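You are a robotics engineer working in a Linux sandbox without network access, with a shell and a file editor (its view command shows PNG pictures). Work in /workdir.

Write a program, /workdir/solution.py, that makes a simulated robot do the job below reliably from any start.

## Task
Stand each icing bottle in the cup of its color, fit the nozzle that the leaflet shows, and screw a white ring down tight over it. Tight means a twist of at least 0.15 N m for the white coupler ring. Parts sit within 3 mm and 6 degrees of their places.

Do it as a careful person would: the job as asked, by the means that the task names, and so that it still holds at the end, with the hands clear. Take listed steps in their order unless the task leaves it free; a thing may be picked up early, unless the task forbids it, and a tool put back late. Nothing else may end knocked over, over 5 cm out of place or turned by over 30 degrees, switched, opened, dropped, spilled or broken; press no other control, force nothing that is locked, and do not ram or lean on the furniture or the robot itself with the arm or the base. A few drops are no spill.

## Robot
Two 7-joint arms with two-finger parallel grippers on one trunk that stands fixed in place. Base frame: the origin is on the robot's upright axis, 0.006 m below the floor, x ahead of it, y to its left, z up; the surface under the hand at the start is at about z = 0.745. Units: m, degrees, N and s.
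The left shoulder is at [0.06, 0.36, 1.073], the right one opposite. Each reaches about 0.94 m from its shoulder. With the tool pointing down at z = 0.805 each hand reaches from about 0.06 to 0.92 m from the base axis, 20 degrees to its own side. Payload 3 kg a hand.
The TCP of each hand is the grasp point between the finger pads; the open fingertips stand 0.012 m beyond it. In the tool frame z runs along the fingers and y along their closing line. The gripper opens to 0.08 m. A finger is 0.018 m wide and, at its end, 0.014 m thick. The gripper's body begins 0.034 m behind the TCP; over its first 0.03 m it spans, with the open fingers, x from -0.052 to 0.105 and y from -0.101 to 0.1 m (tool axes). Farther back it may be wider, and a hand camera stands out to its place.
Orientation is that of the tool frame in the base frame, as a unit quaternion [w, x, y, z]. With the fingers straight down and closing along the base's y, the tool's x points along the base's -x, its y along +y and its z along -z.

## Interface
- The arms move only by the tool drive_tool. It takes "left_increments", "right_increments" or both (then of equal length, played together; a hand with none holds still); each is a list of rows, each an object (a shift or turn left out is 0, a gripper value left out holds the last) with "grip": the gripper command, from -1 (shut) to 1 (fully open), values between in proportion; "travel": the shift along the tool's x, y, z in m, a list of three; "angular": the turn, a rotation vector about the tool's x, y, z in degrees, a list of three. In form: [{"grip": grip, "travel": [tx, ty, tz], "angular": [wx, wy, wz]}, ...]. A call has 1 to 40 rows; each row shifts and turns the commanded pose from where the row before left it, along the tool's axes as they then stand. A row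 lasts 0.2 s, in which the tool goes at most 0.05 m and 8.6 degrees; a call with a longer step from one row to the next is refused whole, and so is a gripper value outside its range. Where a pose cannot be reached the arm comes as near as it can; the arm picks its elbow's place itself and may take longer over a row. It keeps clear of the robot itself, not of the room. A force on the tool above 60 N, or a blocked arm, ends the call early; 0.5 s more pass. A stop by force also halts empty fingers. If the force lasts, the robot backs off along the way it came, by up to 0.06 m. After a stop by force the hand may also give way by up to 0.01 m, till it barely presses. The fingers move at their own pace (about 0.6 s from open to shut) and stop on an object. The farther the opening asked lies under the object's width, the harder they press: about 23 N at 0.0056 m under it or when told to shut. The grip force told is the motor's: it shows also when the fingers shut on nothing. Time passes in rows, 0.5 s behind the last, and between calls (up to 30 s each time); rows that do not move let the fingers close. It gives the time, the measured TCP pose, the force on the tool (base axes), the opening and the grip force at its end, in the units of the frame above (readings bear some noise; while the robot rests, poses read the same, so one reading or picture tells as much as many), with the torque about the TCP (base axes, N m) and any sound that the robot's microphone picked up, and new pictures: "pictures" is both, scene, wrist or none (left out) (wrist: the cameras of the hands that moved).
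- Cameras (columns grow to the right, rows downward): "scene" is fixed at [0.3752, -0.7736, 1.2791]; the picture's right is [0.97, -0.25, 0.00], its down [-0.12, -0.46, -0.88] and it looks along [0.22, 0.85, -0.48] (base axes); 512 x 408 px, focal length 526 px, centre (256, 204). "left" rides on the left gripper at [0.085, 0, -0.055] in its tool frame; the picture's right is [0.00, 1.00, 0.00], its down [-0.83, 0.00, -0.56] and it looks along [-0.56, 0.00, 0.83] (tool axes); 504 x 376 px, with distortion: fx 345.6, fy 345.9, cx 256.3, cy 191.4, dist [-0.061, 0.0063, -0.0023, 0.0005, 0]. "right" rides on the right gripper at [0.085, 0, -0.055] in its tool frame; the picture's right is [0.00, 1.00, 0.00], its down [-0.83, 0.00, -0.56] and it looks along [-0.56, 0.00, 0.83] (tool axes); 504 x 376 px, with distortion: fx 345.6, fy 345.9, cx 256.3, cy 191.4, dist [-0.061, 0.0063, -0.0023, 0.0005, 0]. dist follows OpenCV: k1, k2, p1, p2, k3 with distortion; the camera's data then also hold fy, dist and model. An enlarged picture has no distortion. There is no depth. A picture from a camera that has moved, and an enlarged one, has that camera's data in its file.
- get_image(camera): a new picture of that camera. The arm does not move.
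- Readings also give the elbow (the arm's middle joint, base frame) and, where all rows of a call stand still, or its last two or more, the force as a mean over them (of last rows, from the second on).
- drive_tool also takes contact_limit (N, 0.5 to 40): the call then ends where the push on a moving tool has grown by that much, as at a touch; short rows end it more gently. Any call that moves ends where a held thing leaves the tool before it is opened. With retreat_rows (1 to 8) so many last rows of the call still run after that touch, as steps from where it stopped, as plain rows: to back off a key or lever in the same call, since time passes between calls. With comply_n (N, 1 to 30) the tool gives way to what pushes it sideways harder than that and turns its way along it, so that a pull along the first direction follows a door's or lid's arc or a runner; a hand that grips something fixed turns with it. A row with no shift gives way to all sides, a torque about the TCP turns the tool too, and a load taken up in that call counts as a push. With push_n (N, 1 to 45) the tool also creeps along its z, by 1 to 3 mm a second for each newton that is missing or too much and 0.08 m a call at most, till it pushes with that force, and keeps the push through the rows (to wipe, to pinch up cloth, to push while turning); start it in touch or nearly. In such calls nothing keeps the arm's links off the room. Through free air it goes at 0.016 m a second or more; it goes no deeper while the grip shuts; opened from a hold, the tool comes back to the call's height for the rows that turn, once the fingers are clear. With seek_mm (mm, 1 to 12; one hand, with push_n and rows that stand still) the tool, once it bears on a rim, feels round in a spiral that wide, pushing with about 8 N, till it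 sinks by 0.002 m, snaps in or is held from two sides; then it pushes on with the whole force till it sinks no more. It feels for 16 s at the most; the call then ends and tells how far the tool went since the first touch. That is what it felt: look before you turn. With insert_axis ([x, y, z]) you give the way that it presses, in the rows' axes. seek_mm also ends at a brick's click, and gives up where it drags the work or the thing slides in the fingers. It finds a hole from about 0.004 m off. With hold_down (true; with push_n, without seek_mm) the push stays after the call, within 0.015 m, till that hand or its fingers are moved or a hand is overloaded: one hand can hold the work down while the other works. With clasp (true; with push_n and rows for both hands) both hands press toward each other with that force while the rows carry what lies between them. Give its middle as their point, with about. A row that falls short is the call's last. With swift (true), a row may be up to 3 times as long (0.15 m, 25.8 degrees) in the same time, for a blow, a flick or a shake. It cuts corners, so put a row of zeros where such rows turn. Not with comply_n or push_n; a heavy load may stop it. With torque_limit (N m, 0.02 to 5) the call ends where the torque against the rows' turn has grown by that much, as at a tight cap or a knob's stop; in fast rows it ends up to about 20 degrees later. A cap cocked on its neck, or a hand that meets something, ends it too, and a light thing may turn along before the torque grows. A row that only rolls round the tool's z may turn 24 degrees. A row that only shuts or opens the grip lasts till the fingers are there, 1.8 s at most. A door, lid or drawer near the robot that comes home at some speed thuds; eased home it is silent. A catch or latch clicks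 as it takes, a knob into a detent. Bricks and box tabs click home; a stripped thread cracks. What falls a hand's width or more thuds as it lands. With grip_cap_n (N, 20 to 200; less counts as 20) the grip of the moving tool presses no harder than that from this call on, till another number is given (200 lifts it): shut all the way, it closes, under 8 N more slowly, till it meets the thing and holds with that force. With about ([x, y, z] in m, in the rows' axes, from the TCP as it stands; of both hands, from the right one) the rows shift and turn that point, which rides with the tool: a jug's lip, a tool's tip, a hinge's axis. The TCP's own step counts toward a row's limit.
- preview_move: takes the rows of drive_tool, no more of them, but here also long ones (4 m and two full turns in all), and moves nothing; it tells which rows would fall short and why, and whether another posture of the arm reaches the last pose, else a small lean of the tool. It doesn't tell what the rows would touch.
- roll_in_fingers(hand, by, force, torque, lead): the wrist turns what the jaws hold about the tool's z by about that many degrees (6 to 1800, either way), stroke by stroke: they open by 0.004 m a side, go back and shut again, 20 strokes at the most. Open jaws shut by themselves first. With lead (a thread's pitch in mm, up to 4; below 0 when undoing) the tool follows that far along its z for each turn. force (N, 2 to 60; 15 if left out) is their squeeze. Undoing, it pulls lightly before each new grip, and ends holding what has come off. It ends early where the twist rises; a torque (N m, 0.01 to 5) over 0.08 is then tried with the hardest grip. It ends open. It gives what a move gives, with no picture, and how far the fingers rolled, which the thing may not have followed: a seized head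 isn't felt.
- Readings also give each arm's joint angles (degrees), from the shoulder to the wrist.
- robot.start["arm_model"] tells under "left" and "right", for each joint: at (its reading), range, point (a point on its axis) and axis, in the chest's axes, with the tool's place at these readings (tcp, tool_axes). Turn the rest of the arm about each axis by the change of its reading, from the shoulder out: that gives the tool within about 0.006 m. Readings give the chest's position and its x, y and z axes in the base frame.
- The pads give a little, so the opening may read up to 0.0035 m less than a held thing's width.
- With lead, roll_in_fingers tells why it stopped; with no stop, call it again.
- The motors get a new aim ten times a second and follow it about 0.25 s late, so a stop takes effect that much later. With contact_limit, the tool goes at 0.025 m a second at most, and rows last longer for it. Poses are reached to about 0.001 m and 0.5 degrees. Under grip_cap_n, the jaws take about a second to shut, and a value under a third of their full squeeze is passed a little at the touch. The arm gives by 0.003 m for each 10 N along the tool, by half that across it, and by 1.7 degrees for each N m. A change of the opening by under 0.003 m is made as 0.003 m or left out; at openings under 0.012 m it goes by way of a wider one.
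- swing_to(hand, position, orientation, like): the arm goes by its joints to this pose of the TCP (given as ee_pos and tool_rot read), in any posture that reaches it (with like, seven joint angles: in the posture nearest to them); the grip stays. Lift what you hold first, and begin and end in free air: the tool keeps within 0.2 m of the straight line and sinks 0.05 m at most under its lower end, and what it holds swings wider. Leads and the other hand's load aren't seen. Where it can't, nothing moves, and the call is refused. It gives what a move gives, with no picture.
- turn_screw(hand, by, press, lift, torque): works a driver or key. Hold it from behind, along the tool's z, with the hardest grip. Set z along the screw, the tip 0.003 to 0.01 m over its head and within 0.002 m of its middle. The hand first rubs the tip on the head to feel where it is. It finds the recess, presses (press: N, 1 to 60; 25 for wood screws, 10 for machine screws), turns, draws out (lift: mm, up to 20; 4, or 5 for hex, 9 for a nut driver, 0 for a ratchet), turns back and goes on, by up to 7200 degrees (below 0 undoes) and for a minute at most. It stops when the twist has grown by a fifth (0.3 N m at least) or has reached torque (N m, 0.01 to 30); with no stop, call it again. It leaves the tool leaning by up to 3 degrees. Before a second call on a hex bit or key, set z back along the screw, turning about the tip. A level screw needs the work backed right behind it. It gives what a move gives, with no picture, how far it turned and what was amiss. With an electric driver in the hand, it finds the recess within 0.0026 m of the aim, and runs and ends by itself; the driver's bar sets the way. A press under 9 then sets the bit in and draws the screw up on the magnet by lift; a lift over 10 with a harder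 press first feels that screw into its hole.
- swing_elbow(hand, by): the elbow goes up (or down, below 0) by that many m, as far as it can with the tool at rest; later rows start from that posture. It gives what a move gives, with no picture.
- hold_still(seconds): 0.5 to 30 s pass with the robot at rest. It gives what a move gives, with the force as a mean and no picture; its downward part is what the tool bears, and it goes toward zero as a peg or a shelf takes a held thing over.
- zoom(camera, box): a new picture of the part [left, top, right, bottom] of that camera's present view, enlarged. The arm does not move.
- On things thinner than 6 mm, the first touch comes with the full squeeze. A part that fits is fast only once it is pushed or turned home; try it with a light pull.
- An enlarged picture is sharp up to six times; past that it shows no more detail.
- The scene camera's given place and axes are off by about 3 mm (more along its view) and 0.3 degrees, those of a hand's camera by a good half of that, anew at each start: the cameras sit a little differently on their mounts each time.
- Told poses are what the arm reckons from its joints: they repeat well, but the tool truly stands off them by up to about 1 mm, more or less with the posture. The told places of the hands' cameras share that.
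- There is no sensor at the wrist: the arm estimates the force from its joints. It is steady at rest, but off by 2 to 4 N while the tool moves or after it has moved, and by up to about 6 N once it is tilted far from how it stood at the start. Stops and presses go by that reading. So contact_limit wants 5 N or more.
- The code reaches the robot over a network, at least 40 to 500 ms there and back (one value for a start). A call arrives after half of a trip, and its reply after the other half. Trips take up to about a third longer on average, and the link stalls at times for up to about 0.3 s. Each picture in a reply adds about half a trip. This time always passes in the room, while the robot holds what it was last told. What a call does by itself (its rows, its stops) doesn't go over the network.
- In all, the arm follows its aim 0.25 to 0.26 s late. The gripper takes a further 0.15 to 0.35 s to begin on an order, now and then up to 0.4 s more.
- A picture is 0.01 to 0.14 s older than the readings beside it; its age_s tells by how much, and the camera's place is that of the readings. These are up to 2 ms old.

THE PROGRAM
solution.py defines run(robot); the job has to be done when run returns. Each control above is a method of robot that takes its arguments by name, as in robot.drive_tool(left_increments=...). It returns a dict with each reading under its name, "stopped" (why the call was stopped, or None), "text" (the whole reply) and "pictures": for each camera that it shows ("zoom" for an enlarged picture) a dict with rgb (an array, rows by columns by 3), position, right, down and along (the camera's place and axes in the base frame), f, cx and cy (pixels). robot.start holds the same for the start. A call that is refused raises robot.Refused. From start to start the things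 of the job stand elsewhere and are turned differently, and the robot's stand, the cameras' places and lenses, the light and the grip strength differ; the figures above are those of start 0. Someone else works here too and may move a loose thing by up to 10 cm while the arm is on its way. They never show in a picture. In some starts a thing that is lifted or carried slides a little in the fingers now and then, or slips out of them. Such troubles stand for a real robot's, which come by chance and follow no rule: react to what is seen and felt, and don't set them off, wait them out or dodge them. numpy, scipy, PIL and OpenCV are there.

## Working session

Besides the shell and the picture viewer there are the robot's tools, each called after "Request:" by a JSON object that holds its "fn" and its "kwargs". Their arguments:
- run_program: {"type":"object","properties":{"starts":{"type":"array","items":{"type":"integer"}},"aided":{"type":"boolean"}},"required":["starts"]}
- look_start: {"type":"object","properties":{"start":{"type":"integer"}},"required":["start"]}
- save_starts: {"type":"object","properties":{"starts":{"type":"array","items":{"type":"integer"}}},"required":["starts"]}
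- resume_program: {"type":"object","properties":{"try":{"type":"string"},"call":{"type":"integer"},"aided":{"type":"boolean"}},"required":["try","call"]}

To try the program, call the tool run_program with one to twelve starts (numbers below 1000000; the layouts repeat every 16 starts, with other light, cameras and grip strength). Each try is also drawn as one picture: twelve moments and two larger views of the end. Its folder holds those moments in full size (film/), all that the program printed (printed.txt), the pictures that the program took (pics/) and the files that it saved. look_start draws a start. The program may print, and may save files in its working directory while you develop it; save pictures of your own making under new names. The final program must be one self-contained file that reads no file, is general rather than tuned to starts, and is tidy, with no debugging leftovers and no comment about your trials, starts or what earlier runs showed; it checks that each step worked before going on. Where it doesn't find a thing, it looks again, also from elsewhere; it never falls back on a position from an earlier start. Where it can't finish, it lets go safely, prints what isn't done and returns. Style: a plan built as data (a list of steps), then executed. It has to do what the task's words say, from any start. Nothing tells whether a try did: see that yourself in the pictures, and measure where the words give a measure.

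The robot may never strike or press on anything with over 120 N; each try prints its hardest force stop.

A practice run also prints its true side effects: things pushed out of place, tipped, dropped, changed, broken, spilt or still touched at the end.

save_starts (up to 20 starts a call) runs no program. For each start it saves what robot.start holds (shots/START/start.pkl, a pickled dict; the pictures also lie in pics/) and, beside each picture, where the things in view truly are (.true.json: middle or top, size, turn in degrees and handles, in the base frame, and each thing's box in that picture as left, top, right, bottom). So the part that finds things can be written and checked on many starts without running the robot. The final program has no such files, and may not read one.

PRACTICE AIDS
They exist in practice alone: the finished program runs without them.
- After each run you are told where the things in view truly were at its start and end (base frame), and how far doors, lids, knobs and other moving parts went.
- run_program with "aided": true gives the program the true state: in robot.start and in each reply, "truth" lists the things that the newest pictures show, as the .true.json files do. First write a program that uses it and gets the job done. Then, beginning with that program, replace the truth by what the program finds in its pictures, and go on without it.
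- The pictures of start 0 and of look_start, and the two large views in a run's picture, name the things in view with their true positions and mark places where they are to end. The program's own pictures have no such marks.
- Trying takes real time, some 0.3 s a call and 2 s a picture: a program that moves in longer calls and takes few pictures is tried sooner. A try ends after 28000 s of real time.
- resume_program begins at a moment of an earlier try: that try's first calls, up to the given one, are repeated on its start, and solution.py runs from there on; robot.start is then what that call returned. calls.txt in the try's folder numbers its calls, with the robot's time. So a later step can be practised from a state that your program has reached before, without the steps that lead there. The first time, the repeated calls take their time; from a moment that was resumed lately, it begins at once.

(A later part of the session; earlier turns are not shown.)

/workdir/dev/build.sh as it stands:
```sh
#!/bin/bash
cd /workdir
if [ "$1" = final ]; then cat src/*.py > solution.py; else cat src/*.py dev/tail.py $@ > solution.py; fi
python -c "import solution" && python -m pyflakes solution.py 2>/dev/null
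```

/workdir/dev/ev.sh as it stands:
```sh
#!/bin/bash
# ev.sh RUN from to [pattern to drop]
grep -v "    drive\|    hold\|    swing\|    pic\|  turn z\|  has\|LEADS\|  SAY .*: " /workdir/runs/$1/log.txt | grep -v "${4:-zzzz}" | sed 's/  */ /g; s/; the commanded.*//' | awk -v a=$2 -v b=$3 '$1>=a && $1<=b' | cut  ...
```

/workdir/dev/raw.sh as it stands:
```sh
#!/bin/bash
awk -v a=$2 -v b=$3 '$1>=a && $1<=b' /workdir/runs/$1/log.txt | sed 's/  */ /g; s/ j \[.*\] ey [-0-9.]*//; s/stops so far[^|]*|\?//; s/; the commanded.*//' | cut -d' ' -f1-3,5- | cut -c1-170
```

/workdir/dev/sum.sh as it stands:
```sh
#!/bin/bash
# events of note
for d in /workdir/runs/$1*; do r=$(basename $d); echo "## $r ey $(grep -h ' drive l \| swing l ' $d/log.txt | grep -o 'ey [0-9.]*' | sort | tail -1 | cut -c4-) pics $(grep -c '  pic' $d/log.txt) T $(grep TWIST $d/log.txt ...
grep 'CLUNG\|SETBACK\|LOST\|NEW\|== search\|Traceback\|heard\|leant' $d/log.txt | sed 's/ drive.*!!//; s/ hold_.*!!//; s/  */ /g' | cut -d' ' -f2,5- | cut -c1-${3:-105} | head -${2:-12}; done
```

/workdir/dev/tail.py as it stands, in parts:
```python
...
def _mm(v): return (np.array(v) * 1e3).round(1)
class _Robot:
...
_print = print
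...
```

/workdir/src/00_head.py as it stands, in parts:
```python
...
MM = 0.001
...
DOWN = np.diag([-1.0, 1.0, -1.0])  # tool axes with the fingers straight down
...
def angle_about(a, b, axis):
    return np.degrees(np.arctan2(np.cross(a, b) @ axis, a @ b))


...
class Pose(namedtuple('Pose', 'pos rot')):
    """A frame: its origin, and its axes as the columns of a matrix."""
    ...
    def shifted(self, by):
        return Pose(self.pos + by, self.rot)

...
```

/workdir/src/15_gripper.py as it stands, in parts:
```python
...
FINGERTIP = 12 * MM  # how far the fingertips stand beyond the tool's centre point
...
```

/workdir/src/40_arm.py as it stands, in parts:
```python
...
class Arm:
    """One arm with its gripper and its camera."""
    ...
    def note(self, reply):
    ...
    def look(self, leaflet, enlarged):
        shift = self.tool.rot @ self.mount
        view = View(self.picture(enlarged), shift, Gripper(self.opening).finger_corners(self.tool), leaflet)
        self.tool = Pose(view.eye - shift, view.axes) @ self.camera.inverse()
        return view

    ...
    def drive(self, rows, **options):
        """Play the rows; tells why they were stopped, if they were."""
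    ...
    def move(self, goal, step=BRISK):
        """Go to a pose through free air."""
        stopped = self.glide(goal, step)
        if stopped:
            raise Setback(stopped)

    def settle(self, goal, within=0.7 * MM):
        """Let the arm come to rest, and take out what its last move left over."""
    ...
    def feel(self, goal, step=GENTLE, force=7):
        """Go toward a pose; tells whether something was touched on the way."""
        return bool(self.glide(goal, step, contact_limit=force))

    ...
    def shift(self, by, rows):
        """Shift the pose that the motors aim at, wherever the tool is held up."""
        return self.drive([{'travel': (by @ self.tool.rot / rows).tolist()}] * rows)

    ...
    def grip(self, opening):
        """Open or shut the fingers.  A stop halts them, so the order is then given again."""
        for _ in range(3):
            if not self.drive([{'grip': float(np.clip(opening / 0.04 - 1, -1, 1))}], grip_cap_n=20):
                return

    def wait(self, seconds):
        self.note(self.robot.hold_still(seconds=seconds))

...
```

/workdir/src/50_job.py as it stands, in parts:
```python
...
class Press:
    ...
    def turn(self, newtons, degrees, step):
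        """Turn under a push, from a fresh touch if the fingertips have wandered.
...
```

```bash
cd /workdir; dev/sum.sh 056 0; grep -h "ZOOMED.*nozzle" runs/056*/log.txt | sed 's/  */ /g' | cut -d' ' -f6- | sed 's/\[[^]]*\] t/t/' | cut -c1-60 | paste - - | head -40; dev/ev.sh 056_start250 30 140 "cup \[\|seen.*ring\|seen.*bottle\|ZOOMED" | head -50
```

```text
## 056_start241 ey 0.42 pics 136 T 0.36 0.27 0.34  wr 0 slid 0
## 056_start249 ey 0.42 pics 102 T 0.35 0.31 0.29  wr 0 slid 0
## 056_start250 ey 0.36 pics 200 T 0.29  wr 0 slid 0
## 056_start252 ey 0.36 pics 108 T 0.41 0.54 0.39  wr 0 slid 0
## 056_start257 ey 0.42 pics 123 T 0.39 0.45 0.34  wr 0 slid 1
## 056_start266 ey 0.36 pics 120 T 0.32 0.31 0.34  wr 0 slid 0
## 056_start268 ey 0.36 pics 106 T 0.38 0.33 0.40  wr 0 slid 0
## 056_start273 ey 0.45 pics 130 T 0.37 0.43 0.35  wr 0 slid 1
## 056_start282 ey 0.36 pics 128 T 0.33 0.30 0.37  wr 0 slid 1
## 056_start289 ey 0.42 pics 159 T 0.31 0.31 0.37  wr 0 slid 0
## 056_start298 ey 0.36 pics 123 T 0.32 0.31 0.44  wr 0 slid 1
## 056_start305 ey 0.42 pics 111 T 0.41 0.39 0.31  wr 0 slid 0
silver nozzle t103 m0.68 err[-1.6 0.6 0.1]/105	silver nozzle t103 m0.66 err[-1.4 0.7 0.2]/105
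silver nozzle t103 m0.65 err[-1.4 0.6 0. ]/105	silver nozzle t104 m0.71 err[ 0.3 0.1 -0.5]/106
silver nozzle t104 m0.72 err[ 0.1 -0. -0. ]/106	silver nozzle t104 m0.71 err[ 0.2 -0.2 0.2]/106
gold nozzle t16 m0.74 err[-0.5 0.3 -1.4]/17	gold nozzle t16 m0.75 err[-0.6 0.2 -1.3]/17
gold nozzle t17 m0.75 err[-0.6 0.3 -1.5]/17	gold nozzle t17 m0.76 err[-0.6 0.4 -1.4]/17
gold nozzle t17 m0.74 err[-0.6 0.3 -1.3]/17	gold nozzle t16 m0.74 err[-0.5 0.3 -1.4]/17
gold nozzle t17 m0.75 err[-0.6 0.3 -1.2]/17	gold nozzle t17 m0.74 err[-0.4 0.2 -1.3]/17
gold nozzle t17 m0.75 err[-0.3 0. -1.8]/17	gold nozzle t17 m0.75 err[-0.4 0.1 -1.3]/17
silver nozzle t49 m0.00 err[ 72.4 -196.7 22. ]/105	silver nozzle t141 m0.25 err[145. 58.3 8.4]/105
silver nozzle t142 m0.00 err[134.9 124.9 -2.2]/105	silver nozzle t104 m0.71 err[-0.3 -0.4 -1.5]/105
silver nozzle t104 m0.72 err[ 0. -0.6 -1.3]/105	silver nozzle t104 m0.71 err[-0.3 -0.4 -0.9]/105
silver nozzle t104 m0.72 err[-0.1 -0.5 -1.2]/105	silver nozzle t104 m0.71 err[ 0.1 -0.2 -1.3]/105
silver nozzle t104 m0.71 err[-0.2 -0.4 -1.4]/105	gold nozzle t16 m0.76 err[-0.6 0.4 -1.2]/17
silver nozzle t103 m0.66 err[-0.3 -0.3 -1.5]/105	silver nozzle t104 m0.71 err[-0.2 -0.5 -1.3]/105
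silver nozzle t104 m0.71 err[-0.2 -0.6 -1. ]/105	silver nozzle t104 m0.72 err[-0. -0.3 -1.2]/105
silver nozzle t104 m0.70 err[-0.1 -0.4 -1.1]/105	silver nozzle t104 m0.69 err[ 0. -0.4 -1.2]/105
silver nozzle t104 m0.70 err[-0.2 -0.4 -1.6]/105	silver nozzle t104 m0.71 err[-0.1 -0.5 -1.1]/105
silver nozzle t104 m0.72 err[ 0.1 -0.4 -1.1]/105	silver nozzle t104 m0.72 err[-0.1 -0.3 -1.2]/105
blue nozzle t99 m0.64 err[-0.1 -1.3 -1.2]/100	blue nozzle t99 m0.68 err[-0.1 -1.4 -1.1]/100
silver nozzle t78 m0.71 err[-0.7 0.5 0.2]/82	silver nozzle t79 m0.74 err[0.1 0.7 0.1]/82
silver nozzle t79 m0.74 err[0.1 0.7 0.4]/82	gold nozzle t16 m0.73 err[-0.3 -0.2 -0.8]/16
gold nozzle t16 m0.71 err[-0.5 -0.4 -1.2]/16	gold nozzle t16 m0.73 err[-0.7 -0.2 -0.8]/16
blue nozzle t99 m0.76 err[-0.5 -2. -0.4]/100	blue nozzle t99 m0.62 err[-0.5 -1.8 -0.3]/100
silver nozzle t79 m0.75 err[ 0.6 0.3 -0.7]/82	silver nozzle t79 m0.75 err[ 1. 0.6 -0.6]/82
silver nozzle t79 m0.75 err[ 0.8 0.4 -0.5]/82	silver nozzle t14 m0.07 err[ 31.2 -85. 3.7]/0
silver nozzle t105 m0.30 err[-1.1 -2.9 -0.4]/105	silver nozzle t104 m0.78 err[0.1 0.5 0.3]/105
silver nozzle t104 m0.76 err[-0. 0.3 0.4]/105	silver nozzle t104 m0.75 err[-0.7 0.6 -0.8]/105
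silver nozzle t104 m0.74 err[-0.6 0.3 -0.6]/105	
 37 56.8 seen 16 gold nozzle [ 680.9 -191.9 762. ] t16 m0.70 err[-1.1 0.1 -1. ]/17 d [-0.6 0.6 1.6]
 37 56.8 seen 16 silver nozzle [ 655.3 -106.9 762.8] t0 m0.53 err[ 0.3 0.1 -1.2]/0 d [0.3 0.3 0.8]
 37 56.8 table 0.7378 scale 1.003 [array([-0.9, 0.1, 1.6]), array([-2.7, 0.2, 3.1])]
 37 56.8 == read_leaflet
 40 63.5 leaflet {'pink': 'gold', 'yellow': 'silver', 'green': 'blue'}
 40 63.5 == take_stock
 44 70.3 seen 19 silver nozzle [ 654.7 -107.1 762.9] t0 m0.54 err[-0.3 -0.1 -1.1]/0 d [-0.6 -0.2 0.1]
 48 77.1 seen 21 gold nozzle [ 681.5 -191.7 761.6] t16 m0.74 err[-0.5 0.3 -1.4]/17 d [ 0.5 0.2 -0.4]
 52 83.4 seen 23 gold nozzle [ 681.1 -192.1 762. ] t16 m0.73 err[-0.9 -0.1 -1. ]/17 d [-0.4 -0.5 0.3]
 52 83.4 seen 23 silver nozzle [ 655.4 -107.2 762.9] t0 m0.57 err[ 0.4 -0.2 -1.1]/0 d [ 0.7 -0. 0. ]
 52 83.4 walled ['silver nozzle']
 52 83.4 == clear_caddy
 56 100.0 seen 25 gold nozzle [ 681. -192.1 762.1] t16 m0.73 err[-1. -0.1 -0.9]/17 d [-0. -0. 0.1]
 56 100.0 seen 25 silver nozzle [ 655.4 -107.2 763. ] t0 m0.57 err[ 0.4 -0.2 -1. ]/0 d [-0. -0.1 0.1]
 56 100.0 PICK silver nozzle right cost 7.33 pitch 0 lean 0 twist 68 open 45 at [ 655.4 -107.2 778.7] tilt 0
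 65 122.3 inhand0 silver nozzle m0.40 d [0.2 2. ] size 1.051 true off [-0.4 0.6 0.2] tilt 0
 65 122.3 PUT right cost 3.01 pitch 0 lean 0 twist 73 open 44 at [ 536.6 -108. 776.4] tilt 0
 66 124.0 SETBACK stopped in row 1 (right hand): the held thing left the tool
 66 124.0 == recover
 68 128.0 SETBACK the silver nozzle slipped out of the fingers
 68 128.0 == take_stock
 73 136.3 NEW 29 silver nozzle [ 650.3 -110.1 759. ] t3 m0.49 err[-3.7 -1.1 -5. ]/0
 77 143.5 seen 31 gold nozzle [ 681.4 -191.8 761.7] t16 m0.75 err[-0.6 0.2 -1.3]/17 d [ 0.4 0.5 -0.4]
 84 152.6 seen 33 gold nozzle [ 681.1 -192. 762. ] t16 m0.73 err[-0.9 -0. -1. ]/17 d [-0.3 -0.4 0.3]
 84 152.6 seen 33 silver nozzle [ 654.3 -109.6 763.1] t0 m0.60 err[ 0.3 -0.6 -0.9]/0 d [4.9 0.9 4. ]
 84 152.6 walled ['silver nozzle']
 84 152.6 == clear_caddy
 89 170.6 seen 35 gold nozzle [ 681. -192.1 761.9] t16 m0.71 err[-1. -0.1 -1.1]/17 d [-0.1 -0.1 -0.1]
 89 170.6 seen 35 silver nozzle [ 654.3 -109.7 763. ] t0 m0.59 err[ 0.3 -0.7 -1. ]/0 d [ 0. -0.2 -0. ]
 89 170.6 PICK silver nozzle right cost 7.33 pitch 0 lean 0 twist 68 open 45 at [ 654.3 -109.7 778.7] tilt 0
 100 193.5 inhand0 silver nozzle m0.40 d [ 0.2 -0.3] size 1.033 true off [-1.1 0.2 -1.3] tilt 0
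 100 193.5 PUT right cost 3.01 pitch 0 lean 0 twist 73 open 42 at [ 536.8 -108. 778.6] tilt 0
 101 195.1 SETBACK stopped in row 1 (right hand): the held thing left the tool
 101 195.1 == recover
 103 199.3 SETBACK the silver nozzle slipped out of the fingers
 103 199.3 == take_stock
 108 206.1 NEW 39 silver nozzle [ 654. -107.3 762.8] t0 m0.64 err[-1. -0.3 -1.2]/0
 112 214.0 seen 41 gold nozzle [ 681.4 -191.7 761.5] t17 m0.75 err[-0.6 0.3 -1.5]/17 d [ 0.4 0.5 -0.4]
 112 214.0 walled ['silver nozzle']
 112 214.0 == clear_caddy
 116 230.8 seen 43 gold nozzle [ 681.2 -192. 762. ] t16 m0.71 err[-0.8 0. -1. ]/17 d [-0.3 -0.4 0.5]
 116 230.8 seen 43 silver nozzle [ 654.6 -107.6 762.7] t0 m0.54 err[-0.4 -0.6 -1.3]/0 d [ 0.6 -0.3 -0.2]
 116 230.8 PICK silver nozzle right cost 7.41 pitch 0 lean 0 twist -82 open 45 at [ 654.6 -107.6 778.3] tilt 0
 127 253.8 inhand0 silver nozzle m0.59 d [ 0.1 -0.5] size 0.993 true off [ 0.2 0.4 -1.7] tilt 0
 127 253.8 PUT right cost 3.01 pitch 0 lean 0 twist -77 open 43 at [ 536.7 -108.4 776.9] tilt 0
 128 255.7 SETBACK stopped in row 1 (right hand): the held thing left the tool
 128 255.7 == recover
 130 259.7 SETBACK the silver nozzle slipped out of the fingers
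 130 259.7 == take_stock
 135 266.5 NEW 47 silver nozzle [ 654.5 -106.9 762.7] t0 m0.60 err[-0.5 0.1 -1.3]/0
```

```bash
cd /workdir; dev/raw.sh 056_start250 61 68 | cut -c1-130; dev/raw.sh 056_start250 125 129 | cut -c1-130; dev/ev.sh 056_start250 135 420 "cup \[\|seen\|ZOOMED\|==\|walled\|inhand\|PUT" | head -24; for s in 266 282 298; do grep -A16 -m1 "PICK silver" runs/056_start$s/log.txt | grep -B1 -A3 "inhand0" | sed 's/  */ /g; s/ j \[.*//' | cut -c1-130; done
```

```text
 61 114.4 pic 26
 62 117.9 drive r 12 cl [0.6554, -0.1075, 0.7787] F [0.3, -0.2, 2.0] Tz 0.06 w 0.0449 g 0.1 
 63 119.3 hold_ r 0 [0.6554, -0.1076, 0.7788] F [0.2, -0.2, 1.9] Tz 0.05 w 0.0449 g 0.1 
 64 122.3 drive r 1 [0.6559, -0.1077, 0.7806] F [0.1, 0.8, 5.7] Tz -0.15 w 0.0164 g 19.9 
 65 122.3 pic 27
 65 122.3 inhand0 silver nozzle m0.40 d [0.2 2. ] size 1.051 true off [-0.4 0.6 0.2] tilt 0
 65 122.3 PUT right cost 3.01 pitch 0 lean 0 twist 73 open 44 at [ 536.6 -108. 776.4] tilt 0
 66 124.0 drive r 1 [0.6556, -0.1081, 0.824] F [0.4, 1.5, 0.4] Tz -0.08 w 0.0047 g 0.1 !! stopped in row 1 (right hand): the held 
 66 124.0 SETBACK stopped in row 1 (right hand): the held thing left the tool
 66 124.0 SAY clear the caddy: stopped in row 1 (right hand): the held thing left the tool
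 66 124.0 == recover
 67 126.7 hold_ r 0 [0.6555, -0.1081, 0.8238] F [0.2, 1.5, 0.3] Tz -0.08 w 0.0 g 38.5 
 68 128.0 drive r 1 [0.6555, -0.1081, 0.8238] F [0.1, 1.4, 0.2] Tz -0.07 w 0.0199 g 0.1 
 68 128.0 SETBACK the silver nozzle slipped out of the fingers
 68 128.0 SAY empty the hand: the silver nozzle slipped out of the fingers
 68 128.0 == take_stock
 125 251.3 hold_ r 0 [0.6541, -0.1081, 0.7783] F [0.5, 1.2, 0.2] Tz 0.06 w 0.0449 g 0.0 
 126 253.8 drive r 1 [0.6553, -0.1072, 0.7807] F [0.0, 0.6, 7.7] Tz 0.11 w 0.0168 g 17.2 
 127 253.8 pic 45
 127 253.8 inhand0 silver nozzle m0.59 d [ 0.1 -0.5] size 0.993 true off [ 0.2 0.4 -1.7] tilt 0
 127 253.8 PUT right cost 3.01 pitch 0 lean 0 twist -77 open 43 at [ 536.7 -108.4 776.9] tilt 0
 128 255.7 drive r 1 [0.6539, -0.1073, 0.8223] F [-1.4, 0.3, 0.9] Tz 0.23 w 0.0 g 39.6 !! stopped in row 1 (right hand): the held 
 128 255.7 SETBACK stopped in row 1 (right hand): the held thing left the tool
 128 255.7 SAY clear the caddy: stopped in row 1 (right hand): the held thing left the tool
 128 255.7 == recover
 129 258.4 hold_ r 0 [0.6539, -0.1072, 0.8223] F [-0.6, 0.2, 1.2] Tz -0.02 w 0.0 g 39.0 
 135 266.5 NEW 47 silver nozzle [ 654.5 -106.9 762.7] t0 m0.60 err[-0.5 0.1 -1.3]/0
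 143 289.0 PICK silver nozzle right cost 7.40 pitch 0 lean 0 twist 68 open 45 at [ 654.9 -107. 778.4] tilt 0
 155 312.5 SETBACK stopped in row 1 (right hand): the held thing left the tool
 157 316.5 SETBACK the silver nozzle slipped out of the fingers
 162 323.4 NEW 55 silver nozzle [ 651.9 -107.2 758.4] t2 m0.51 err[-3.1 -0.2 -5.6]/0
 178 356.0 PICK silver nozzle right cost 7.37 pitch 0 lean 0 twist 68 open 45 at [ 654.9 -107.1 778.5] tilt 0
 188 377.4 SETBACK stopped in row 1 (right hand): the held thing left the tool
 190 381.4 SETBACK the silver nozzle slipped out of the fingers
 195 388.2 NEW 65 silver nozzle [ 651.9 -107.6 759. ] t0 m0.49 err[-3.1 -0.6 -5. ]/0
 211 424.5 PICK silver nozzle right cost 7.42 pitch 0 lean 0 twist 68 open 45 at [ 654.9 -107.1 778.3] tilt 0
 221 446.2 SETBACK stopped in row 1 (right hand): the held thing left the tool
 223 450.0 SETBACK the silver nozzle slipped out of the fingers
 228 457.5 NEW 75 silver nozzle [ 654.2 -107.5 762.7] t0 m0.60 err[-0.8 -0.5 -1.3]/0
 236 481.4 PICK silver nozzle right cost 7.37 pitch 0 lean 0 twist -82 open 45 at [ 654.6 -107.6 778.5] tilt 0
 246 502.8 SETBACK stopped in row 1 (right hand): the held thing left the tool
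 248 506.8 SETBACK the silver nozzle slipped out of the fingers
 253 513.6 NEW 83 silver nozzle [ 653.7 -107.9 762.9] t0 m0.60 err[-0.3 0.1 -1.1]/0
 262 536.9 PICK silver nozzle right cost 7.40 pitch 0 lean 0 twist 98 open 45 at [ 653.8 -108. 778.3] tilt 0
 272 557.8 SETBACK stopped in row 1 (right hand): the held thing left the tool
 274 561.8 SETBACK the silver nozzle slipped out of the fingers
 279 569.3 NEW 91 silver nozzle [ 652.7 -110.8 762.7] t0 m0.54 err[-0.3 0.2 -1.3]/0
 294 600.6 PICK silver nozzle right cost 7.35 pitch 0 lean 0 twist 98 open 45 at [ 653.1 -111.1 778.6] tilt 0
 306 624.0 SETBACK stopped in row 1 (right hand): the held thing left the tool
 308 628.1 SETBACK the silver nozzle slipped out of the fingers
 64 120.5 32 pic 25
 64 120.5 32 inhand0 silver nozzle m0.54 d [-0. -0.4] size 0.989 true off [-0.1 -1.2 -0.2] tilt 0
 64 120.5 32 PUT right cost 3.01 pitch 0 lean 0 twist -77 open 45 at [ 535.3 -103.6 774.2] tilt 0
 65 122.1 32 drive r 1 [0.6548, -0.1082, 0.8236] F [-1.1, -0.4, -0.8] Tz 0.07 w 0.0187 g 0.2
 66 123.5 32 drive r 3 [0.5349, -0.1033, 0.8249] F [-0.9, 1.5, -0.5] Tz -0.03 w 0.0176 g 17.2
 66 130.6 36 pic 28
 66 130.6 36 inhand0 silver nozzle m0.71 d [-0.1 -0.9] size 0.998 true off [-0.8 0.7 -0.7] tilt 0
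 66 130.6 36 PUT right cost 3.01 pitch 0 lean 0 twist -107 open 45 at [ 527.7 -108. 774.5] tilt 0
 67 132.0 36 drive r 1 [0.6553, -0.1064, 0.8228] F [0.5, 2.7, -1.4] Tz -0.05 w 0.018 g 17.0
 68 133.4 36 drive r 3 [0.5278, -0.109, 0.8253] F [1.2, 2.5, -1.0] Tz 0.07 w 0.018 g 16.8
 60 106.5 32 pic 25
 60 106.5 32 inhand0 silver nozzle m0.67 d [0. 0.6] size 0.999 true off [0.2 0.4 1.1] tilt 0
 60 106.5 32 PUT right cost 3.02 pitch 0 lean 0 twist -104 open 44 at [548.5 -72. 775.8] tilt 0
 61 107.6 32 drive r 1 [0.6543, -0.1066, 0.8251] F [0.5, 2.2, 0.6] Tz 0.07 w 0.0173 g 17.7
 62 108.9 32 drive r 3 [0.5488, -0.0724, 0.8263] F [1.0, 2.8, -0.3] Tz 0.05 w 0.0173 g 17.9
```

```bash
cd /workdir; grep "green cup" runs/056_start250/log.txt | head -5 | cut -c1-100; dev/raw.sh 056_start250 56 61 | grep drive | cut -c1-100; cat > dev/e_cup.py <<'E'
import json
def run(robot):
    robot = _Robot(robot)
    arm = Arm(robot, 'right')
    def tr(tag):
        arm.look(None, False); t = [x for x in _S['truth'] if x['name'].startswith('silver')]
        _print(tag, _mm(arm.tool.pos), 'F', arm.force, 'w', arm.opening, t and (t[0]['centre'], t[0].get('tilt')))
    PITCH, OPEN, PUSH = CFG
    cup = np.array([0.6640, -0.1130, 0.7425]); noz = np.array([0.6554, -0.1072, 0.7425])
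    h = angle_about(Y, noz - cup, Z)
    rot = turn(Z, h) @ turn(Y, -PITCH) @ DOWN
    tipoff = rot @ np.array([9 * MM * (PITCH > 0), 0, FINGERTIP])
    at = lambda p, z: Pose(p + z * MM * Z - tipoff, rot)
    arm.move(at(noz, 110)); arm.grip(0.03); arm.settle(at(noz, 60))
    arm.feel(at(noz, 22)); arm.grip(OPEN * MM); tr('down')
    arm.move(at(cup, 22), 2 * MM); arm.settle(at(cup, 22), 0.4 * MM); tr('centred')
    z0 = arm.tool.pos[2]
    for p in PUSH:
        arm.drive([{'travel': [0, 0, 0]}] * 12, push_n=p, insert_axis=(-Z @ arm.tool.rot).tolist()); tr('push %d tip z %.1f' % (p, 22 + (arm.tool.pos[2] - z0) / MM))
    arm.grip(0); tr('shut tip z %.1f' % (22 + (arm.tool.pos[2] - z0) / MM))
    arm.move(arm.tool.shifted(15 * MM * Z), 2 * MM); tr('up')
    arm.move(arm.tool.shifted(40 * MM * Z), 10 * MM); arm.wait(3); tr('up')
E
echo 'CFG = 0, 24.5, (10, 20, 30)' > dev/cfg.py; dev/build.sh dev/cfg.py dev/e_cup.py
```

```text
  37   56.8    14   seen 16 green cup [ 663.6 -112.2  751.6] t0 m0.59 d [-0.5  0.8  0. ]
  37   56.8    14   has green cup [ 663.6 -112.2  751.6] t0 m0.59
  44   70.3    14   seen 19 green cup [ 663.4 -113.   751.6] t0 m0.56 d [-0.2 -0.8  0. ]
  52   83.4    14   seen 23 green cup [ 663.8 -112.5  751.6] t0 m0.58 d [0.4 0.5 0. ]
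  56  100.0    25   seen 25 green cup [ 663.8 -112.4  751.6] t0 m0.58 d [-0.   0.1  0. ]
 57 109.2 drive r 1 [0.6556, -0.1065, 0.8575] F [0.2, 0.5, 0.9] Tz 0.05 w 0.08 g 0.0 
 58 110.3 drive r 1 [0.6554, -0.1077, 0.8338] F [-0.3, 1.2, 0.5] Tz 0.2 w 0.08 g 0.0 
 59 113.0 drive r 1 [0.6554, -0.1076, 0.8341] F [-0.2, 1.2, 0.8] Tz 0.21 w 0.0449 g 0.1 
```

Request:
{"fn": "resume_program", "kwargs": {"try": "056_start250", "call": 56, "aided": true}}

```text
start 250: the program crashed; ended at 143 s after 29 calls; force stops 1, the hardest at 60 N; side effects: none; picture: runs/057_start250/film.png
truly, at the start (base frame, m): pink icing bottle middle [0.715, 0.116, 0.782], turned -22.0 degrees; gold star nozzle middle [0.682, -0.192, 0.763], turned 27.0 degrees; yellow icing bottle middle [0.527, 0.336, 0.782], turned -174.0 degrees; silver round nozzle middle [0.655, -0.107, 0.764], turned -115.0 degrees; green icing bottle middle [0.779, -0.077, 0.782], turned 86.0 degrees; blue ribbon nozzle middle [0.746, -0.449, 0.76], turned 109.0 degrees; white coupler ring middle [0.78, 0.003, 0.747], turned -1.0 degrees; white coupler ring middle [0.555, -0.177, 0.747], turned -114.0 degrees; white coupler ring middle [0.551, -0.311, 0.747], turned -53.0 degrees; nozzle peg board middle [0.779, -0.26, 0.748], turned -81.0 degrees; leaflet middle [0.972, -0.085, 0.882], turned -73.0 degrees
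truly, at the end (base frame, m): pink icing bottle middle [0.715, 0.116, 0.782], turned -22.0 degrees; gold star nozzle middle [0.682, -0.192, 0.763], turned 27.0 degrees; yellow icing bottle middle [0.527, 0.336, 0.782], turned -174.0 degrees; silver round nozzle middle [0.665, -0.112, 0.764], turned -109.0 degrees; green icing bottle middle [0.779, -0.077, 0.782], turned 86.0 degrees; blue ribbon nozzle middle [0.746, -0.449, 0.76], turned 109.0 degrees; white coupler ring middle [0.78, 0.003, 0.747], turned -1.0 degrees; white coupler ring middle [0.555, -0.177, 0.747], turned -114.0 degrees; white coupler ring middle [0.551, -0.311, 0.747], turned -53.0 degrees; nozzle peg board middle [0.779, -0.26, 0.748], turned -81.0 degrees; leaflet middle [0.972, -0.085, 0.882], turned -73.0 degrees
down [ 655.9 -106.7  776.8] F [-0.3 -0.3  4. ] w 0.025 ([0.655, -0.107, 0.764], 0)
centred [ 664.  -113.7  776.8] F [-7.8 -0.3  8.1] w 0.0246 ([0.663, -0.112, 0.764], 0)
push 10 tip z 22.0 [ 664.  -113.6  776.8] F [-8.9 -0.4 10.4] w 0.0242 ([0.663, -0.112, 0.764], 0)
push 20 tip z 21.7 [ 664.1 -113.9  776.5] F [-14.2  -2.   20.6] w 0.0242 ([0.663, -0.112, 0.764], 0)
push 30 tip z 21.5 [ 664.2 -113.8  776.7] F [-19.5  -4.1  30.8] w 0.0238 ([0.663, -0.112, 0.764], 0)
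shut tip z 22.0 [ 666.8 -112.4  776.8] F [1.4 0.4 7.1] w 0.0183 ([0.667, -0.112, 0.764], 0)
up [ 665.9 -111.3  790.9] F [-0.9 -0.3 10.6] w 0.0113 ([0.665, -0.111, 0.764], 0)
Traceback (most recent call last):
  File "solution.py", line 2013, in run
    arm.move(arm.tool.shifted(40 * MM * Z), 10 * MM); arm.wait(3); tr('up')
    ~~~~~~~~^^^^^^^^^^^^^^^^^^^^^^^^^^^^^^^^^^^^^^^^
  File "solution.py", line 1072, in move
    raise Setback(stopped)
<run_path>.Setback: stopped in row 4 (right hand): the held thing left the tool; the commanded pose is now the measured one
```

```bash
cd /workdir/dev; python - <<'E'
import cv2,glob,numpy as np
F=sorted(glob.glob('/workdir/runs/057_start250/pics/*right.png'))[-8:]
ims=[cv2.resize(cv2.imread(f)[60:330,121:391],(400,400),interpolation=cv2.INTER_CUBIC) for f in (F[1],F[2],F[5])]
cv2.imwrite('v.png',np.hstack(ims))
E
grep "drive" ../runs/057_start250/log.txt | sed 's/  */ /g; s/ j \[.*\] ey [-0-9.]*//' | cut -c1-190 | tail -12
```

```text
 8 115.6 0 drive r 1 [0.6556, -0.1067, 0.7769] F [-0.3, -0.3, 4.0] Tz -0.01 w 0.025 g 0.5 
 10 117.9 0 drive r 6 [0.6623, -0.1127, 0.7769] F [-2.8, 3.3, 3.3] Tz 0.0 w 0.0254 g 1.2 
 12 120.2 0 drive r 1 [0.6638, -0.1136, 0.7767] F [-6.6, 2.7, 6.8] Tz 0.3 w 0.0246 g 0.1 
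 14 122.6 0 drive r 1 [0.6638, -0.1136, 0.7767] F [-6.3, 1.2, 5.4] Tz 0.28 w 0.0246 g 0.0 
 16 124.9 0 drive r 1 [0.6638, -0.1137, 0.7768] F [-7.8, -0.3, 8.1] Tz -0.09 w 0.0246 g 0.0 
 18 128.5 1 drive r 12 [0.6639, -0.1137, 0.7768] F [-8.9, -0.4, 10.4] Tz -0.09 w 0.0242 g 0.1 
 20 132.0 1 drive r 12 [0.664, -0.1137, 0.7765] F [-14.2, -2.0, 20.6] Tz -0.17 w 0.0242 g 0.0 
 22 135.4 1 drive r 12 [0.6641, -0.1136, 0.7763] F [-19.5, -4.1, 30.8] Tz -0.26 w 0.0238 g 0.0 
 24 137.3 1 drive r 1 [0.6665, -0.1119, 0.7765] F [1.2, -0.2, 7.4] Tz 0.13 w 0.0187 g 14.6 !! stops so far: 1, the hardest at 60 N | stopped in row 1 (right hand): the force on the tool pass
 25 138.2 1 drive r 1 [0.6664, -0.1122, 0.7768] F [1.4, 0.4, 7.1] Tz 0.07 w 0.0183 g 18.7 !! stops so far: 1, the hardest at 60 N
 27 140.9 1 drive r 8 [0.6655, -0.1108, 0.7907] F [-0.9, -0.3, 10.6] Tz -0.09 w 0.0113 g 16.5 !! stops so far: 1, the hardest at 60 N
 29 142.5 1 drive r 5 [0.6651, -0.1111, 0.814] F [0.9, 0.5, 0.2] Tz -0.07 w 0.0 g 0.0 !! stops so far: 1, the hardest at 60 N | stopped in row 4 (right hand): the held thing left the tool; t
```

View /workdir/dev/v.png

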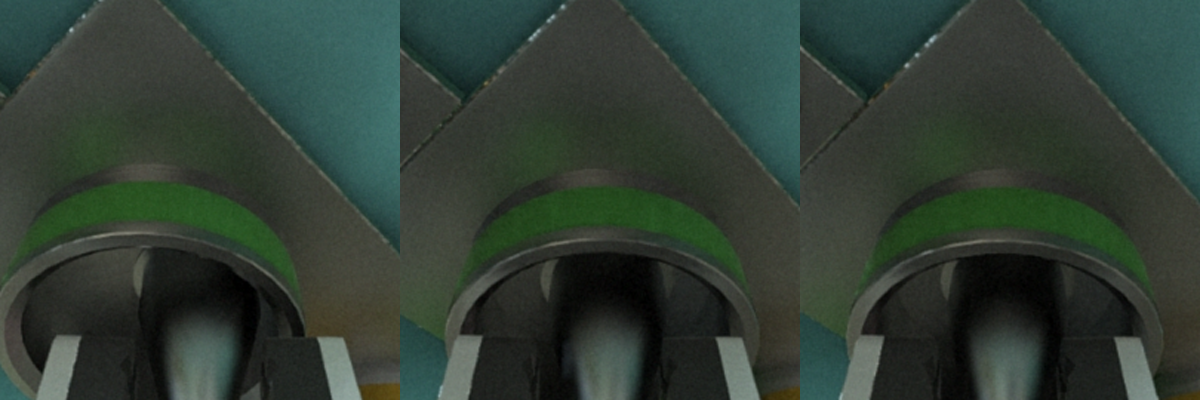

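```bash
cd /workdir; cat > dev/e_cup2.py <<'E'
def run(robot):
    robot = _Robot(robot)
    arm = Arm(robot, 'right')
    cup = np.array([0.6495, -0.0280, 0.7425])
    for PITCH, zs in ((0, (11,)), (25, (15, 11)), (45, (15, 11))):
        rot = turn(Z, 30) @ turn(Y, -PITCH) @ DOWN
        tipoff = rot @ np.array([9 * MM * (PITCH > 0), 0, FINGERTIP])
        at = lambda p, z: Pose(p + z * MM * Z - tipoff, rot)
        arm.move(at(cup, 110)); arm.grip(0.036); arm.settle(at(cup, 32))
        arm.feel(at(cup, 10), 1 * MM, 6); _print(PITCH, 'rim at', _mm(arm.tool.pos - at(cup, 0).pos), arm.force)
        arm.move(at(cup, 32))
        for z in zs:
            arm.grip(0.014); arm.feel(at(cup, z)); arm.settle(at(cup, z))
            for w in (18, 21, 24, 27):
                arm.grip(w * MM); r = robot.hold_still(seconds=0.5)
                _print(PITCH, z, w, arm.opening, r['right_grip_force'], arm.force, _mm(arm.tool.pos - at(cup, 0).pos))
                if arm.opening < (w - 1) * MM: break
        arm.grip(0.014)
        arm.feel(at(cup, -5), 1 * MM, 6); _print(PITCH, 'floor at', _mm(arm.tool.pos - at(cup, 0).pos), arm.force)
        arm.move(at(cup, 60))
E
dev/build.sh dev/e_cup2.py
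```

```text
(no output)
```

Request:
{"fn": "resume_program", "kwargs": {"try": "056_start250", "call": 56, "aided": true}}

```text
start 250: the program ran to its end; ended at 232 s after 91 calls; force stops 0; side effects: none; picture: runs/058_start250/film.png
truly, at the start (base frame, m): pink icing bottle middle [0.715, 0.116, 0.782], turned -22.0 degrees; gold star nozzle middle [0.682, -0.192, 0.763], turned 27.0 degrees; yellow icing bottle middle [0.527, 0.336, 0.782], turned -174.0 degrees; silver round nozzle middle [0.655, -0.107, 0.764], turned -115.0 degrees; green icing bottle middle [0.779, -0.077, 0.782], turned 86.0 degrees; blue ribbon nozzle middle [0.746, -0.449, 0.76], turned 109.0 degrees; white coupler ring middle [0.78, 0.003, 0.747], turned -1.0 degrees; white coupler ring middle [0.555, -0.177, 0.747], turned -114.0 degrees; white coupler ring middle [0.551, -0.311, 0.747], turned -53.0 degrees; nozzle peg board middle [0.779, -0.26, 0.748], turned -81.0 degrees; leaflet middle [0.972, -0.085, 0.882], turned -73.0 degrees
truly, at the end (base frame, m): pink icing bottle middle [0.715, 0.116, 0.782], turned -22.0 degrees; gold star nozzle middle [0.682, -0.192, 0.763], turned 27.0 degrees; yellow icing bottle middle [0.527, 0.336, 0.782], turned -174.0 degrees; silver round nozzle middle [0.656, -0.109, 0.764], turned -115.0 degrees; green icing bottle middle [0.779, -0.077, 0.782], turned 86.0 degrees; blue ribbon nozzle middle [0.746, -0.449, 0.76], turned 109.0 degrees; white coupler ring middle [0.78, 0.003, 0.747], turned -1.0 degrees; white coupler ring middle [0.555, -0.177, 0.747], turned -114.0 degrees; white coupler ring middle [0.551, -0.311, 0.747], turned -53.0 degrees; nozzle peg board middle [0.779, -0.26, 0.748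], turned -81.0 degrees; leaflet middle [0.972, -0.085, 0.882], turned -73.0 degrees
0 rim at [ 0.1  0.6 22.3] [-0.1 -0.2  1. ]
0 11 18 0.0179 0.0 [-0.4  0.8  0.2] [-0.1 -0.1 11.3]
0 11 21 0.0203 0.1 [ 0.5  0.1 -0.1] [ 0.1 -0.4 11.3]
0 11 24 0.0203 0.0 [-0.1  0.4 -0.1] [ 0.1 -0.4 11.3]
0 floor at [-0.1  0.3  0.2] [-0.7  1.5  1. ]
25 rim at [ 0.3 -0.6 22.3] [1.3 1.3 1.7]
25 15 18 0.0179 0.3 [1.9 0.  1.6] [-0.1 -0.2 14.7]
25 15 21 0.0199 0.1 [0.8 0.6 2.3] [-0.3 -0.5 15.1]
25 11 18 0.0172 0.1 [-0.7 -1.2  3.7] [-0.4 -0.7 13.8]
25 11 21 0.0179 0.0 [1.  0.6 1.2] [-0.5 -0.6 14.1]
25 floor at [-0.5 -0.4 12.8] [-0.2 -1.2  2.6]
45 rim at [-0.3  0.4 22.2] [1.3 0.7 1.8]
45 15 18 0.0179 0.0 [2.1 0.3 1.6] [ 0.4 -0.  14.8]
45 15 21 0.0211 0.0 [2.1 0.5 1.6] [ 0.4 -0.  14.8]
45 15 24 0.0222 0.0 [1.6 0.7 1.7] [ 0.3 -0.  14.8]
45 11 18 0.0183 0.0 [1.3 1.9 1.7] [ 0.5  0.3 13. ]
45 11 21 0.0215 0.1 [1.5 1.5 2.3] [ 0.5  0.2 13. ]
45 11 24 0.0215 0.1 [1.7 1.7 1.8] [ 0.5  0.2 13. ]
45 floor at [-0.9  1.  13.5] [1.4 1.4 3.3]
```

```bash
cd /workdir/runs; for d in *; do s=${d##*start}; if [ $((s%16)) = 10 ] && [ -f $d/log.txt ] && grep -q "PICK silver" $d/log.txt; then echo "$d slips $(grep -c 'SETBACK the silver nozzle slipped' $d/log.txt) T $(grep TWIST $d/log.txt | awk '{print $NF}' | tr '\n' ' ') F $(grep -B6 TWIST $d/log.txt | grep 'turn z' | sed 's/.*F \[\(.*\)\] off.*/\1/' | awk '{print $3}' | tail -1) :: $(grep -A16 -m1 'PICK silver' $d/log.txt | grep -B3 -m1 'inhand' | head -2 | sed 's/.*, \(0\.[0-9]*\)\] F \[.*, \(.*\)\] Tz.* w \([0-9.]*\) g \([0-9.]*\).*/z\1 F\2 w\3 g\4/' | tr '\n' ' ')"; fi; done | cut -c1-200
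```

```text
031_start106 slips 0 T 0.30 0.39 0.25  F  :: 
032_start154 slips 0 T 0.37 0.32 0.46  F 51.3 ::   63  113.0    29     drive r 1  [0.6563, -0.1075, 0.7774] F [-2.7, 0.4, 10.2] Tz 0.01 w 0.0467 j [32, 42, -9, 103, 11, 35, -14] ey -0.23    64  116.3 
034_start170 slips 0 T 0.43 0.41 0.45  F 52. ::  110  185.2    34     drive r 1  [0.6553, -0.1072, 0.7771] F [-2.8, -2.7, 8.8] Tz 0.11 w 0.0469 j [40, 43, -17, 102, 20, 36, 39] ey -0.20   111  187.3  
048_start218 slips 2 T 0.24  F 50.7 :: z0.7807 F0.2 w0.045 g0.0 z0.7827 F4.2 w0.0157 g16.5 
048_start234 slips 0 T 0.24 0.24 0.25  F 48.4 :: z0.7793 F0.7 w0.046 g0.1 z0.7792 F0.7 w0.0175 g18.6 
056_start250 slips 9 T 0.29  F 48.5 :: z0.7788 F1.9 w0.0449 g0.1 z0.7806 F5.7 w0.0164 g19.9 
056_start266 slips 0 T 0.32 0.31 0.34  F 48.7 :: z0.7791 F1.2 w0.045 g0.1 z0.7791 F1.3 w0.0176 g16.6 
056_start282 slips 0 T 0.33 0.30 0.37  F 52.8 :: z0.7791 F-0.5 w0.045 g0.2 z0.7791 F-0.7 w0.018 g17.1 
056_start298 slips 0 T 0.32 0.31 0.44  F 51.8 :: z0.7814 F3.1 w0.0451 g0.0 z0.781 F2.9 w0.0173 g17.7 
```

```bash
cd /workdir; cat > dev/e_cup3.py <<'E'
def run(robot):
    robot = _Robot(robot)
    arm = Arm(robot, 'right')
    def tr():
        arm.look(None, False); t = [x for x in _S['truth'] if x['name'].startswith('silver')]
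        return t and (t[0]['centre'], t[0].get('tilt'))
    def st():
        r = robot.hold_still(seconds=0.7); arm.note(r); return 'z%.1f F%.1f w%.1f g%.1f' % (arm.tool.pos[2] / MM, arm.force[2], arm.opening / MM, r['right_grip_force'])
    noz = np.array([0.6554, -0.1072, 0.7425])
    for PITCH, target in ((0, 2), (0, 5), (0, 10)):
        rot = turn(Z, 30) @ turn(Y, -PITCH) @ DOWN
        tipoff = rot @ np.array([0, 0, FINGERTIP])
        at = lambda p, z: Pose(p + z * MM * Z - tipoff, rot)
        arm.move(at(noz, 70)); arm.grip(0.017); arm.settle(at(noz, 45)); arm.move(at(noz, 29), 2 * MM); out = [st()]
        for i in range(14):
            arm.shift(-0.5 * MM * Z, 1); s = st()
            if float(s.split('g')[-1]) > target: break
        out.append(s)
        for i in range(3): arm.shift(1 * MM * Z, 1); out.append(st())
        arm.shift(6 * MM * Z, 3); t = tr(); _print(target, ' | '.join(out), st(), t)
        if t[0][2] > 0.767: arm.shift(-8 * MM * Z, 3)
        arm.grip(0.03); noz[:2] = tr()[0][:2]
E
dev/build.sh dev/e_cup3.py
```

```text
(no output)
```

Request:
{"fn": "resume_program", "kwargs": {"try": "056_start250", "call": 56, "aided": true}}

```text
start 250: the program ran to its end; ended at 237 s after 112 calls; force stops 0; side effects: none; picture: runs/059_start250/film.png
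truly, at the start (base frame, m): pink icing bottle middle [0.715, 0.116, 0.782], turned -22.0 degrees; gold star nozzle middle [0.682, -0.192, 0.763], turned 27.0 degrees; yellow icing bottle middle [0.527, 0.336, 0.782], turned -174.0 degrees; silver round nozzle middle [0.655, -0.107, 0.764], turned -115.0 degrees; green icing bottle middle [0.779, -0.077, 0.782], turned 86.0 degrees; blue ribbon nozzle middle [0.746, -0.449, 0.76], turned 109.0 degrees; white coupler ring middle [0.78, 0.003, 0.747], turned -1.0 degrees; white coupler ring middle [0.555, -0.177, 0.747], turned -114.0 degrees; white coupler ring middle [0.551, -0.311, 0.747], turned -53.0 degrees; nozzle peg board middle [0.779, -0.26, 0.748], turned -81.0 degrees; leaflet middle [0.972, -0.085, 0.882], turned -73.0 degrees
truly, at the end (base frame, m): pink icing bottle middle [0.715, 0.116, 0.782], turned -22.0 degrees; gold star nozzle middle [0.682, -0.192, 0.763], turned 27.0 degrees; yellow icing bottle middle [0.527, 0.336, 0.782], turned -174.0 degrees; silver round nozzle middle [0.659, -0.11, 0.764], turned -105.0 degrees; green icing bottle middle [0.779, -0.077, 0.782], turned 86.0 degrees; blue ribbon nozzle middle [0.746, -0.449, 0.76], turned 109.0 degrees; white coupler ring middle [0.78, 0.003, 0.747], turned -1.0 degrees; white coupler ring middle [0.555, -0.177, 0.747], turned -114.0 degrees; white coupler ring middle [0.551, -0.311, 0.747], turned -53.0 degrees; nozzle peg board middle [0.779, -0.26, 0.748], turned -81.0 degrees; leaflet middle [0.972, -0.085, 0.882], turned -73.0 degrees
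2 z783.8 F1.8 w17.2 g0.0 | z781.2 F3.4 w17.5 g2.1 | z781.3 F1.5 w17.2 g1.4 | z782.2 F0.5 w17.2 g0.0 | z783.0 F0.6 w17.2 g0.1 z788.9 F0.5 w17.2 g0.0 ([0.656, -0.107, 0.764], 0)
5 z783.3 F1.2 w17.9 g0.1 | z782.2 F5.5 w16.0 g9.3 | z782.0 F4.5 w16.0 g9.8 | z782.1 F3.4 w16.0 g9.1 | z782.5 F1.5 w15.6 g8.3 z789.0 F0.4 w15.6 g8.4 ([0.655, -0.108, 0.77], 0)
10 z783.6 F0.9 w18.3 g0.0 | z781.2 F7.3 w16.4 g9.0 | z781.2 F7.4 w16.4 g9.0 | z781.2 F5.3 w16.4 g8.9 | z781.2 F4.6 w16.4 g9.7 z785.4 F-0.3 w16.0 g6.2 ([0.655, -0.107, 0.767], 0)
```

```bash
cd /workdir; cat > dev/e_cup3.py <<'E'
def run(robot):
    robot = _Robot(robot)
    arm = Arm(robot, 'right')
    def tr():
        arm.look(None, False); t = [x for x in _S['truth'] if x['name'].startswith('silver')]
        return t and (t[0]['centre'], t[0].get('tilt'))
    def st(s=0.7):
        r = robot.hold_still(seconds=s); arm.note(r); return 'z%.1f F%.0f w%.1f g%.0f' % (arm.tool.pos[2] / MM - 700, arm.force[2], arm.opening / MM, r['right_grip_force'])
    noz = np.array([0.6554, -0.1072, 0.7425])
    for head, aim, cap in CFG:
        rot = turn(Z, head) @ DOWN
        tipoff = rot @ np.array([0, 0, FINGERTIP])
        at = lambda p, z: Pose(p + z * MM * Z - tipoff, rot)
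        arm.move(at(noz, 70)); arm.grip(0.035); arm.settle(at(noz, 45)); arm.move(at(noz, 24.5), 2 * MM); arm.settle(at(noz, 24.5))
        arm.drive([{'grip': aim / 40 - 1}], grip_cap_n=cap); out = [st(), st(2)]
        arm.shift(10 * MM * Z, 3); out += [st(), st(3), st(10)]
        t = tr(); _print(head, aim, cap, ' | '.join(out), t)
        if t[0][2] > 0.766: arm.shift(-(t[0][2] - 0.765) * Z, 3)
        arm.grip(0.035); noz[:2] = tr()[0][:2]
E
echo 'CFG = [(30, 17, 20), (30, 15.5, 20), (30, 13, 20), (30, 0, 20), (30, 0, 200), (-10, 17, 20), (-10, 0, 20), (60, 17, 20)]' > dev/cfg.py; dev/build.sh dev/cfg.py dev/e_cup3.py
```

```text
(no output)
```

Request:
{"fn": "resume_program", "kwargs": {"try": "056_start250", "call": 56, "aided": true}}

```text
start 250: the program ran to its end; ended at 414 s after 154 calls; force stops 0; side effects: none; picture: runs/060_start250/film.png
truly, at the start (base frame, m): pink icing bottle middle [0.715, 0.116, 0.782], turned -22.0 degrees; gold star nozzle middle [0.682, -0.192, 0.763], turned 27.0 degrees; yellow icing bottle middle [0.527, 0.336, 0.782], turned -174.0 degrees; silver round nozzle middle [0.655, -0.107, 0.764], turned -115.0 degrees; green icing bottle middle [0.779, -0.077, 0.782], turned 86.0 degrees; blue ribbon nozzle middle [0.746, -0.449, 0.76], turned 109.0 degrees; white coupler ring middle [0.78, 0.003, 0.747], turned -1.0 degrees; white coupler ring middle [0.555, -0.177, 0.747], turned -114.0 degrees; white coupler ring middle [0.551, -0.311, 0.747], turned -53.0 degrees; nozzle peg board middle [0.779, -0.26, 0.748], turned -81.0 degrees; leaflet middle [0.972, -0.085, 0.882], turned -73.0 degrees
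truly, at the end (base frame, m): pink icing bottle middle [0.715, 0.116, 0.782], turned -22.0 degrees; gold star nozzle middle [0.682, -0.192, 0.763], turned 27.0 degrees; yellow icing bottle middle [0.527, 0.336, 0.782], turned -174.0 degrees; silver round nozzle middle [0.665, -0.103, 0.764], turned -105.0 degrees; green icing bottle middle [0.779, -0.077, 0.782], turned 86.0 degrees; blue ribbon nozzle middle [0.746, -0.449, 0.76], turned 109.0 degrees; white coupler ring middle [0.78, 0.003, 0.747], turned -1.0 degrees; white coupler ring middle [0.555, -0.177, 0.747], turned -114.0 degrees; white coupler ring middle [0.551, -0.311, 0.747], turned -53.0 degrees; nozzle peg board middle [0.779, -0.26, 0.748], turned -81.0 degrees; leaflet middle [0.972, -0.085, 0.882], turned -73.0 degrees
30 17 20 z82.4 F4 w16.0 g9 | z82.4 F4 w16.0 g9 | z91.1 F0 w15.6 g8 | z91.2 F0 w15.6 g8 | z91.2 F0 w15.6 g8 ([0.656, -0.107, 0.772], 0)
30 15.5 20 z81.1 F5 w16.4 g16 | z81.6 F7 w16.0 g32 | z87.0 F0 w15.6 g0 | z87.0 F0 w15.6 g0 | z87.0 F0 w15.6 g0 ([0.662, -0.106, 0.764], 0)
30 13 20 z82.7 F8 w15.2 g19 | z82.7 F8 w15.2 g19 | z96.8 F0 w12.9 g0 | z96.7 F0 w12.9 g0 | z96.7 F0 w12.9 g0 ([0.662, -0.106, 0.764], 0)
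30 0 20 z82.0 F7 w16.0 g19 | z82.0 F7 w16.0 g19 | z91.5 F7 w10.5 g17 | z91.5 F7 w10.5 g16 | z91.5 F7 w10.5 g17 ([0.662, -0.106, 0.764], 0)
30 0 200 z88.9 F16 w11.3 g51 | z88.9 F16 w11.3 g51 | z97.1 F0 w0.0 g40 | z97.1 F1 w0.0 g39 | z97.1 F1 w0.0 g40 ([0.664, -0.105, 0.764], 0)
-10 17 20 z81.7 F5 w16.0 g10 | z81.7 F5 w16.0 g10 | z89.2 F-0 w15.2 g6 | z89.2 F-0 w15.2 g6 | z89.2 F-0 w15.2 g7 ([0.664, -0.105, 0.77], 0)
-10 0 20 z82.6 F7 w15.2 g17 | z82.7 F8 w15.2 g17 | z92.9 F9 w9.7 g22 | z92.9 F8 w9.7 g23 | z92.9 F9 w9.7 g23 ([0.664, -0.104, 0.764], 0)
60 17 20 z80.8 F1 w16.8 g8 | z80.8 F1 w16.8 g8 | z90.4 F-0 w16.8 g7 | z90.4 F-0 w16.8 g7 | z90.4 F-0 w16.8 g8 ([0.666, -0.103, 0.774], 0)
```

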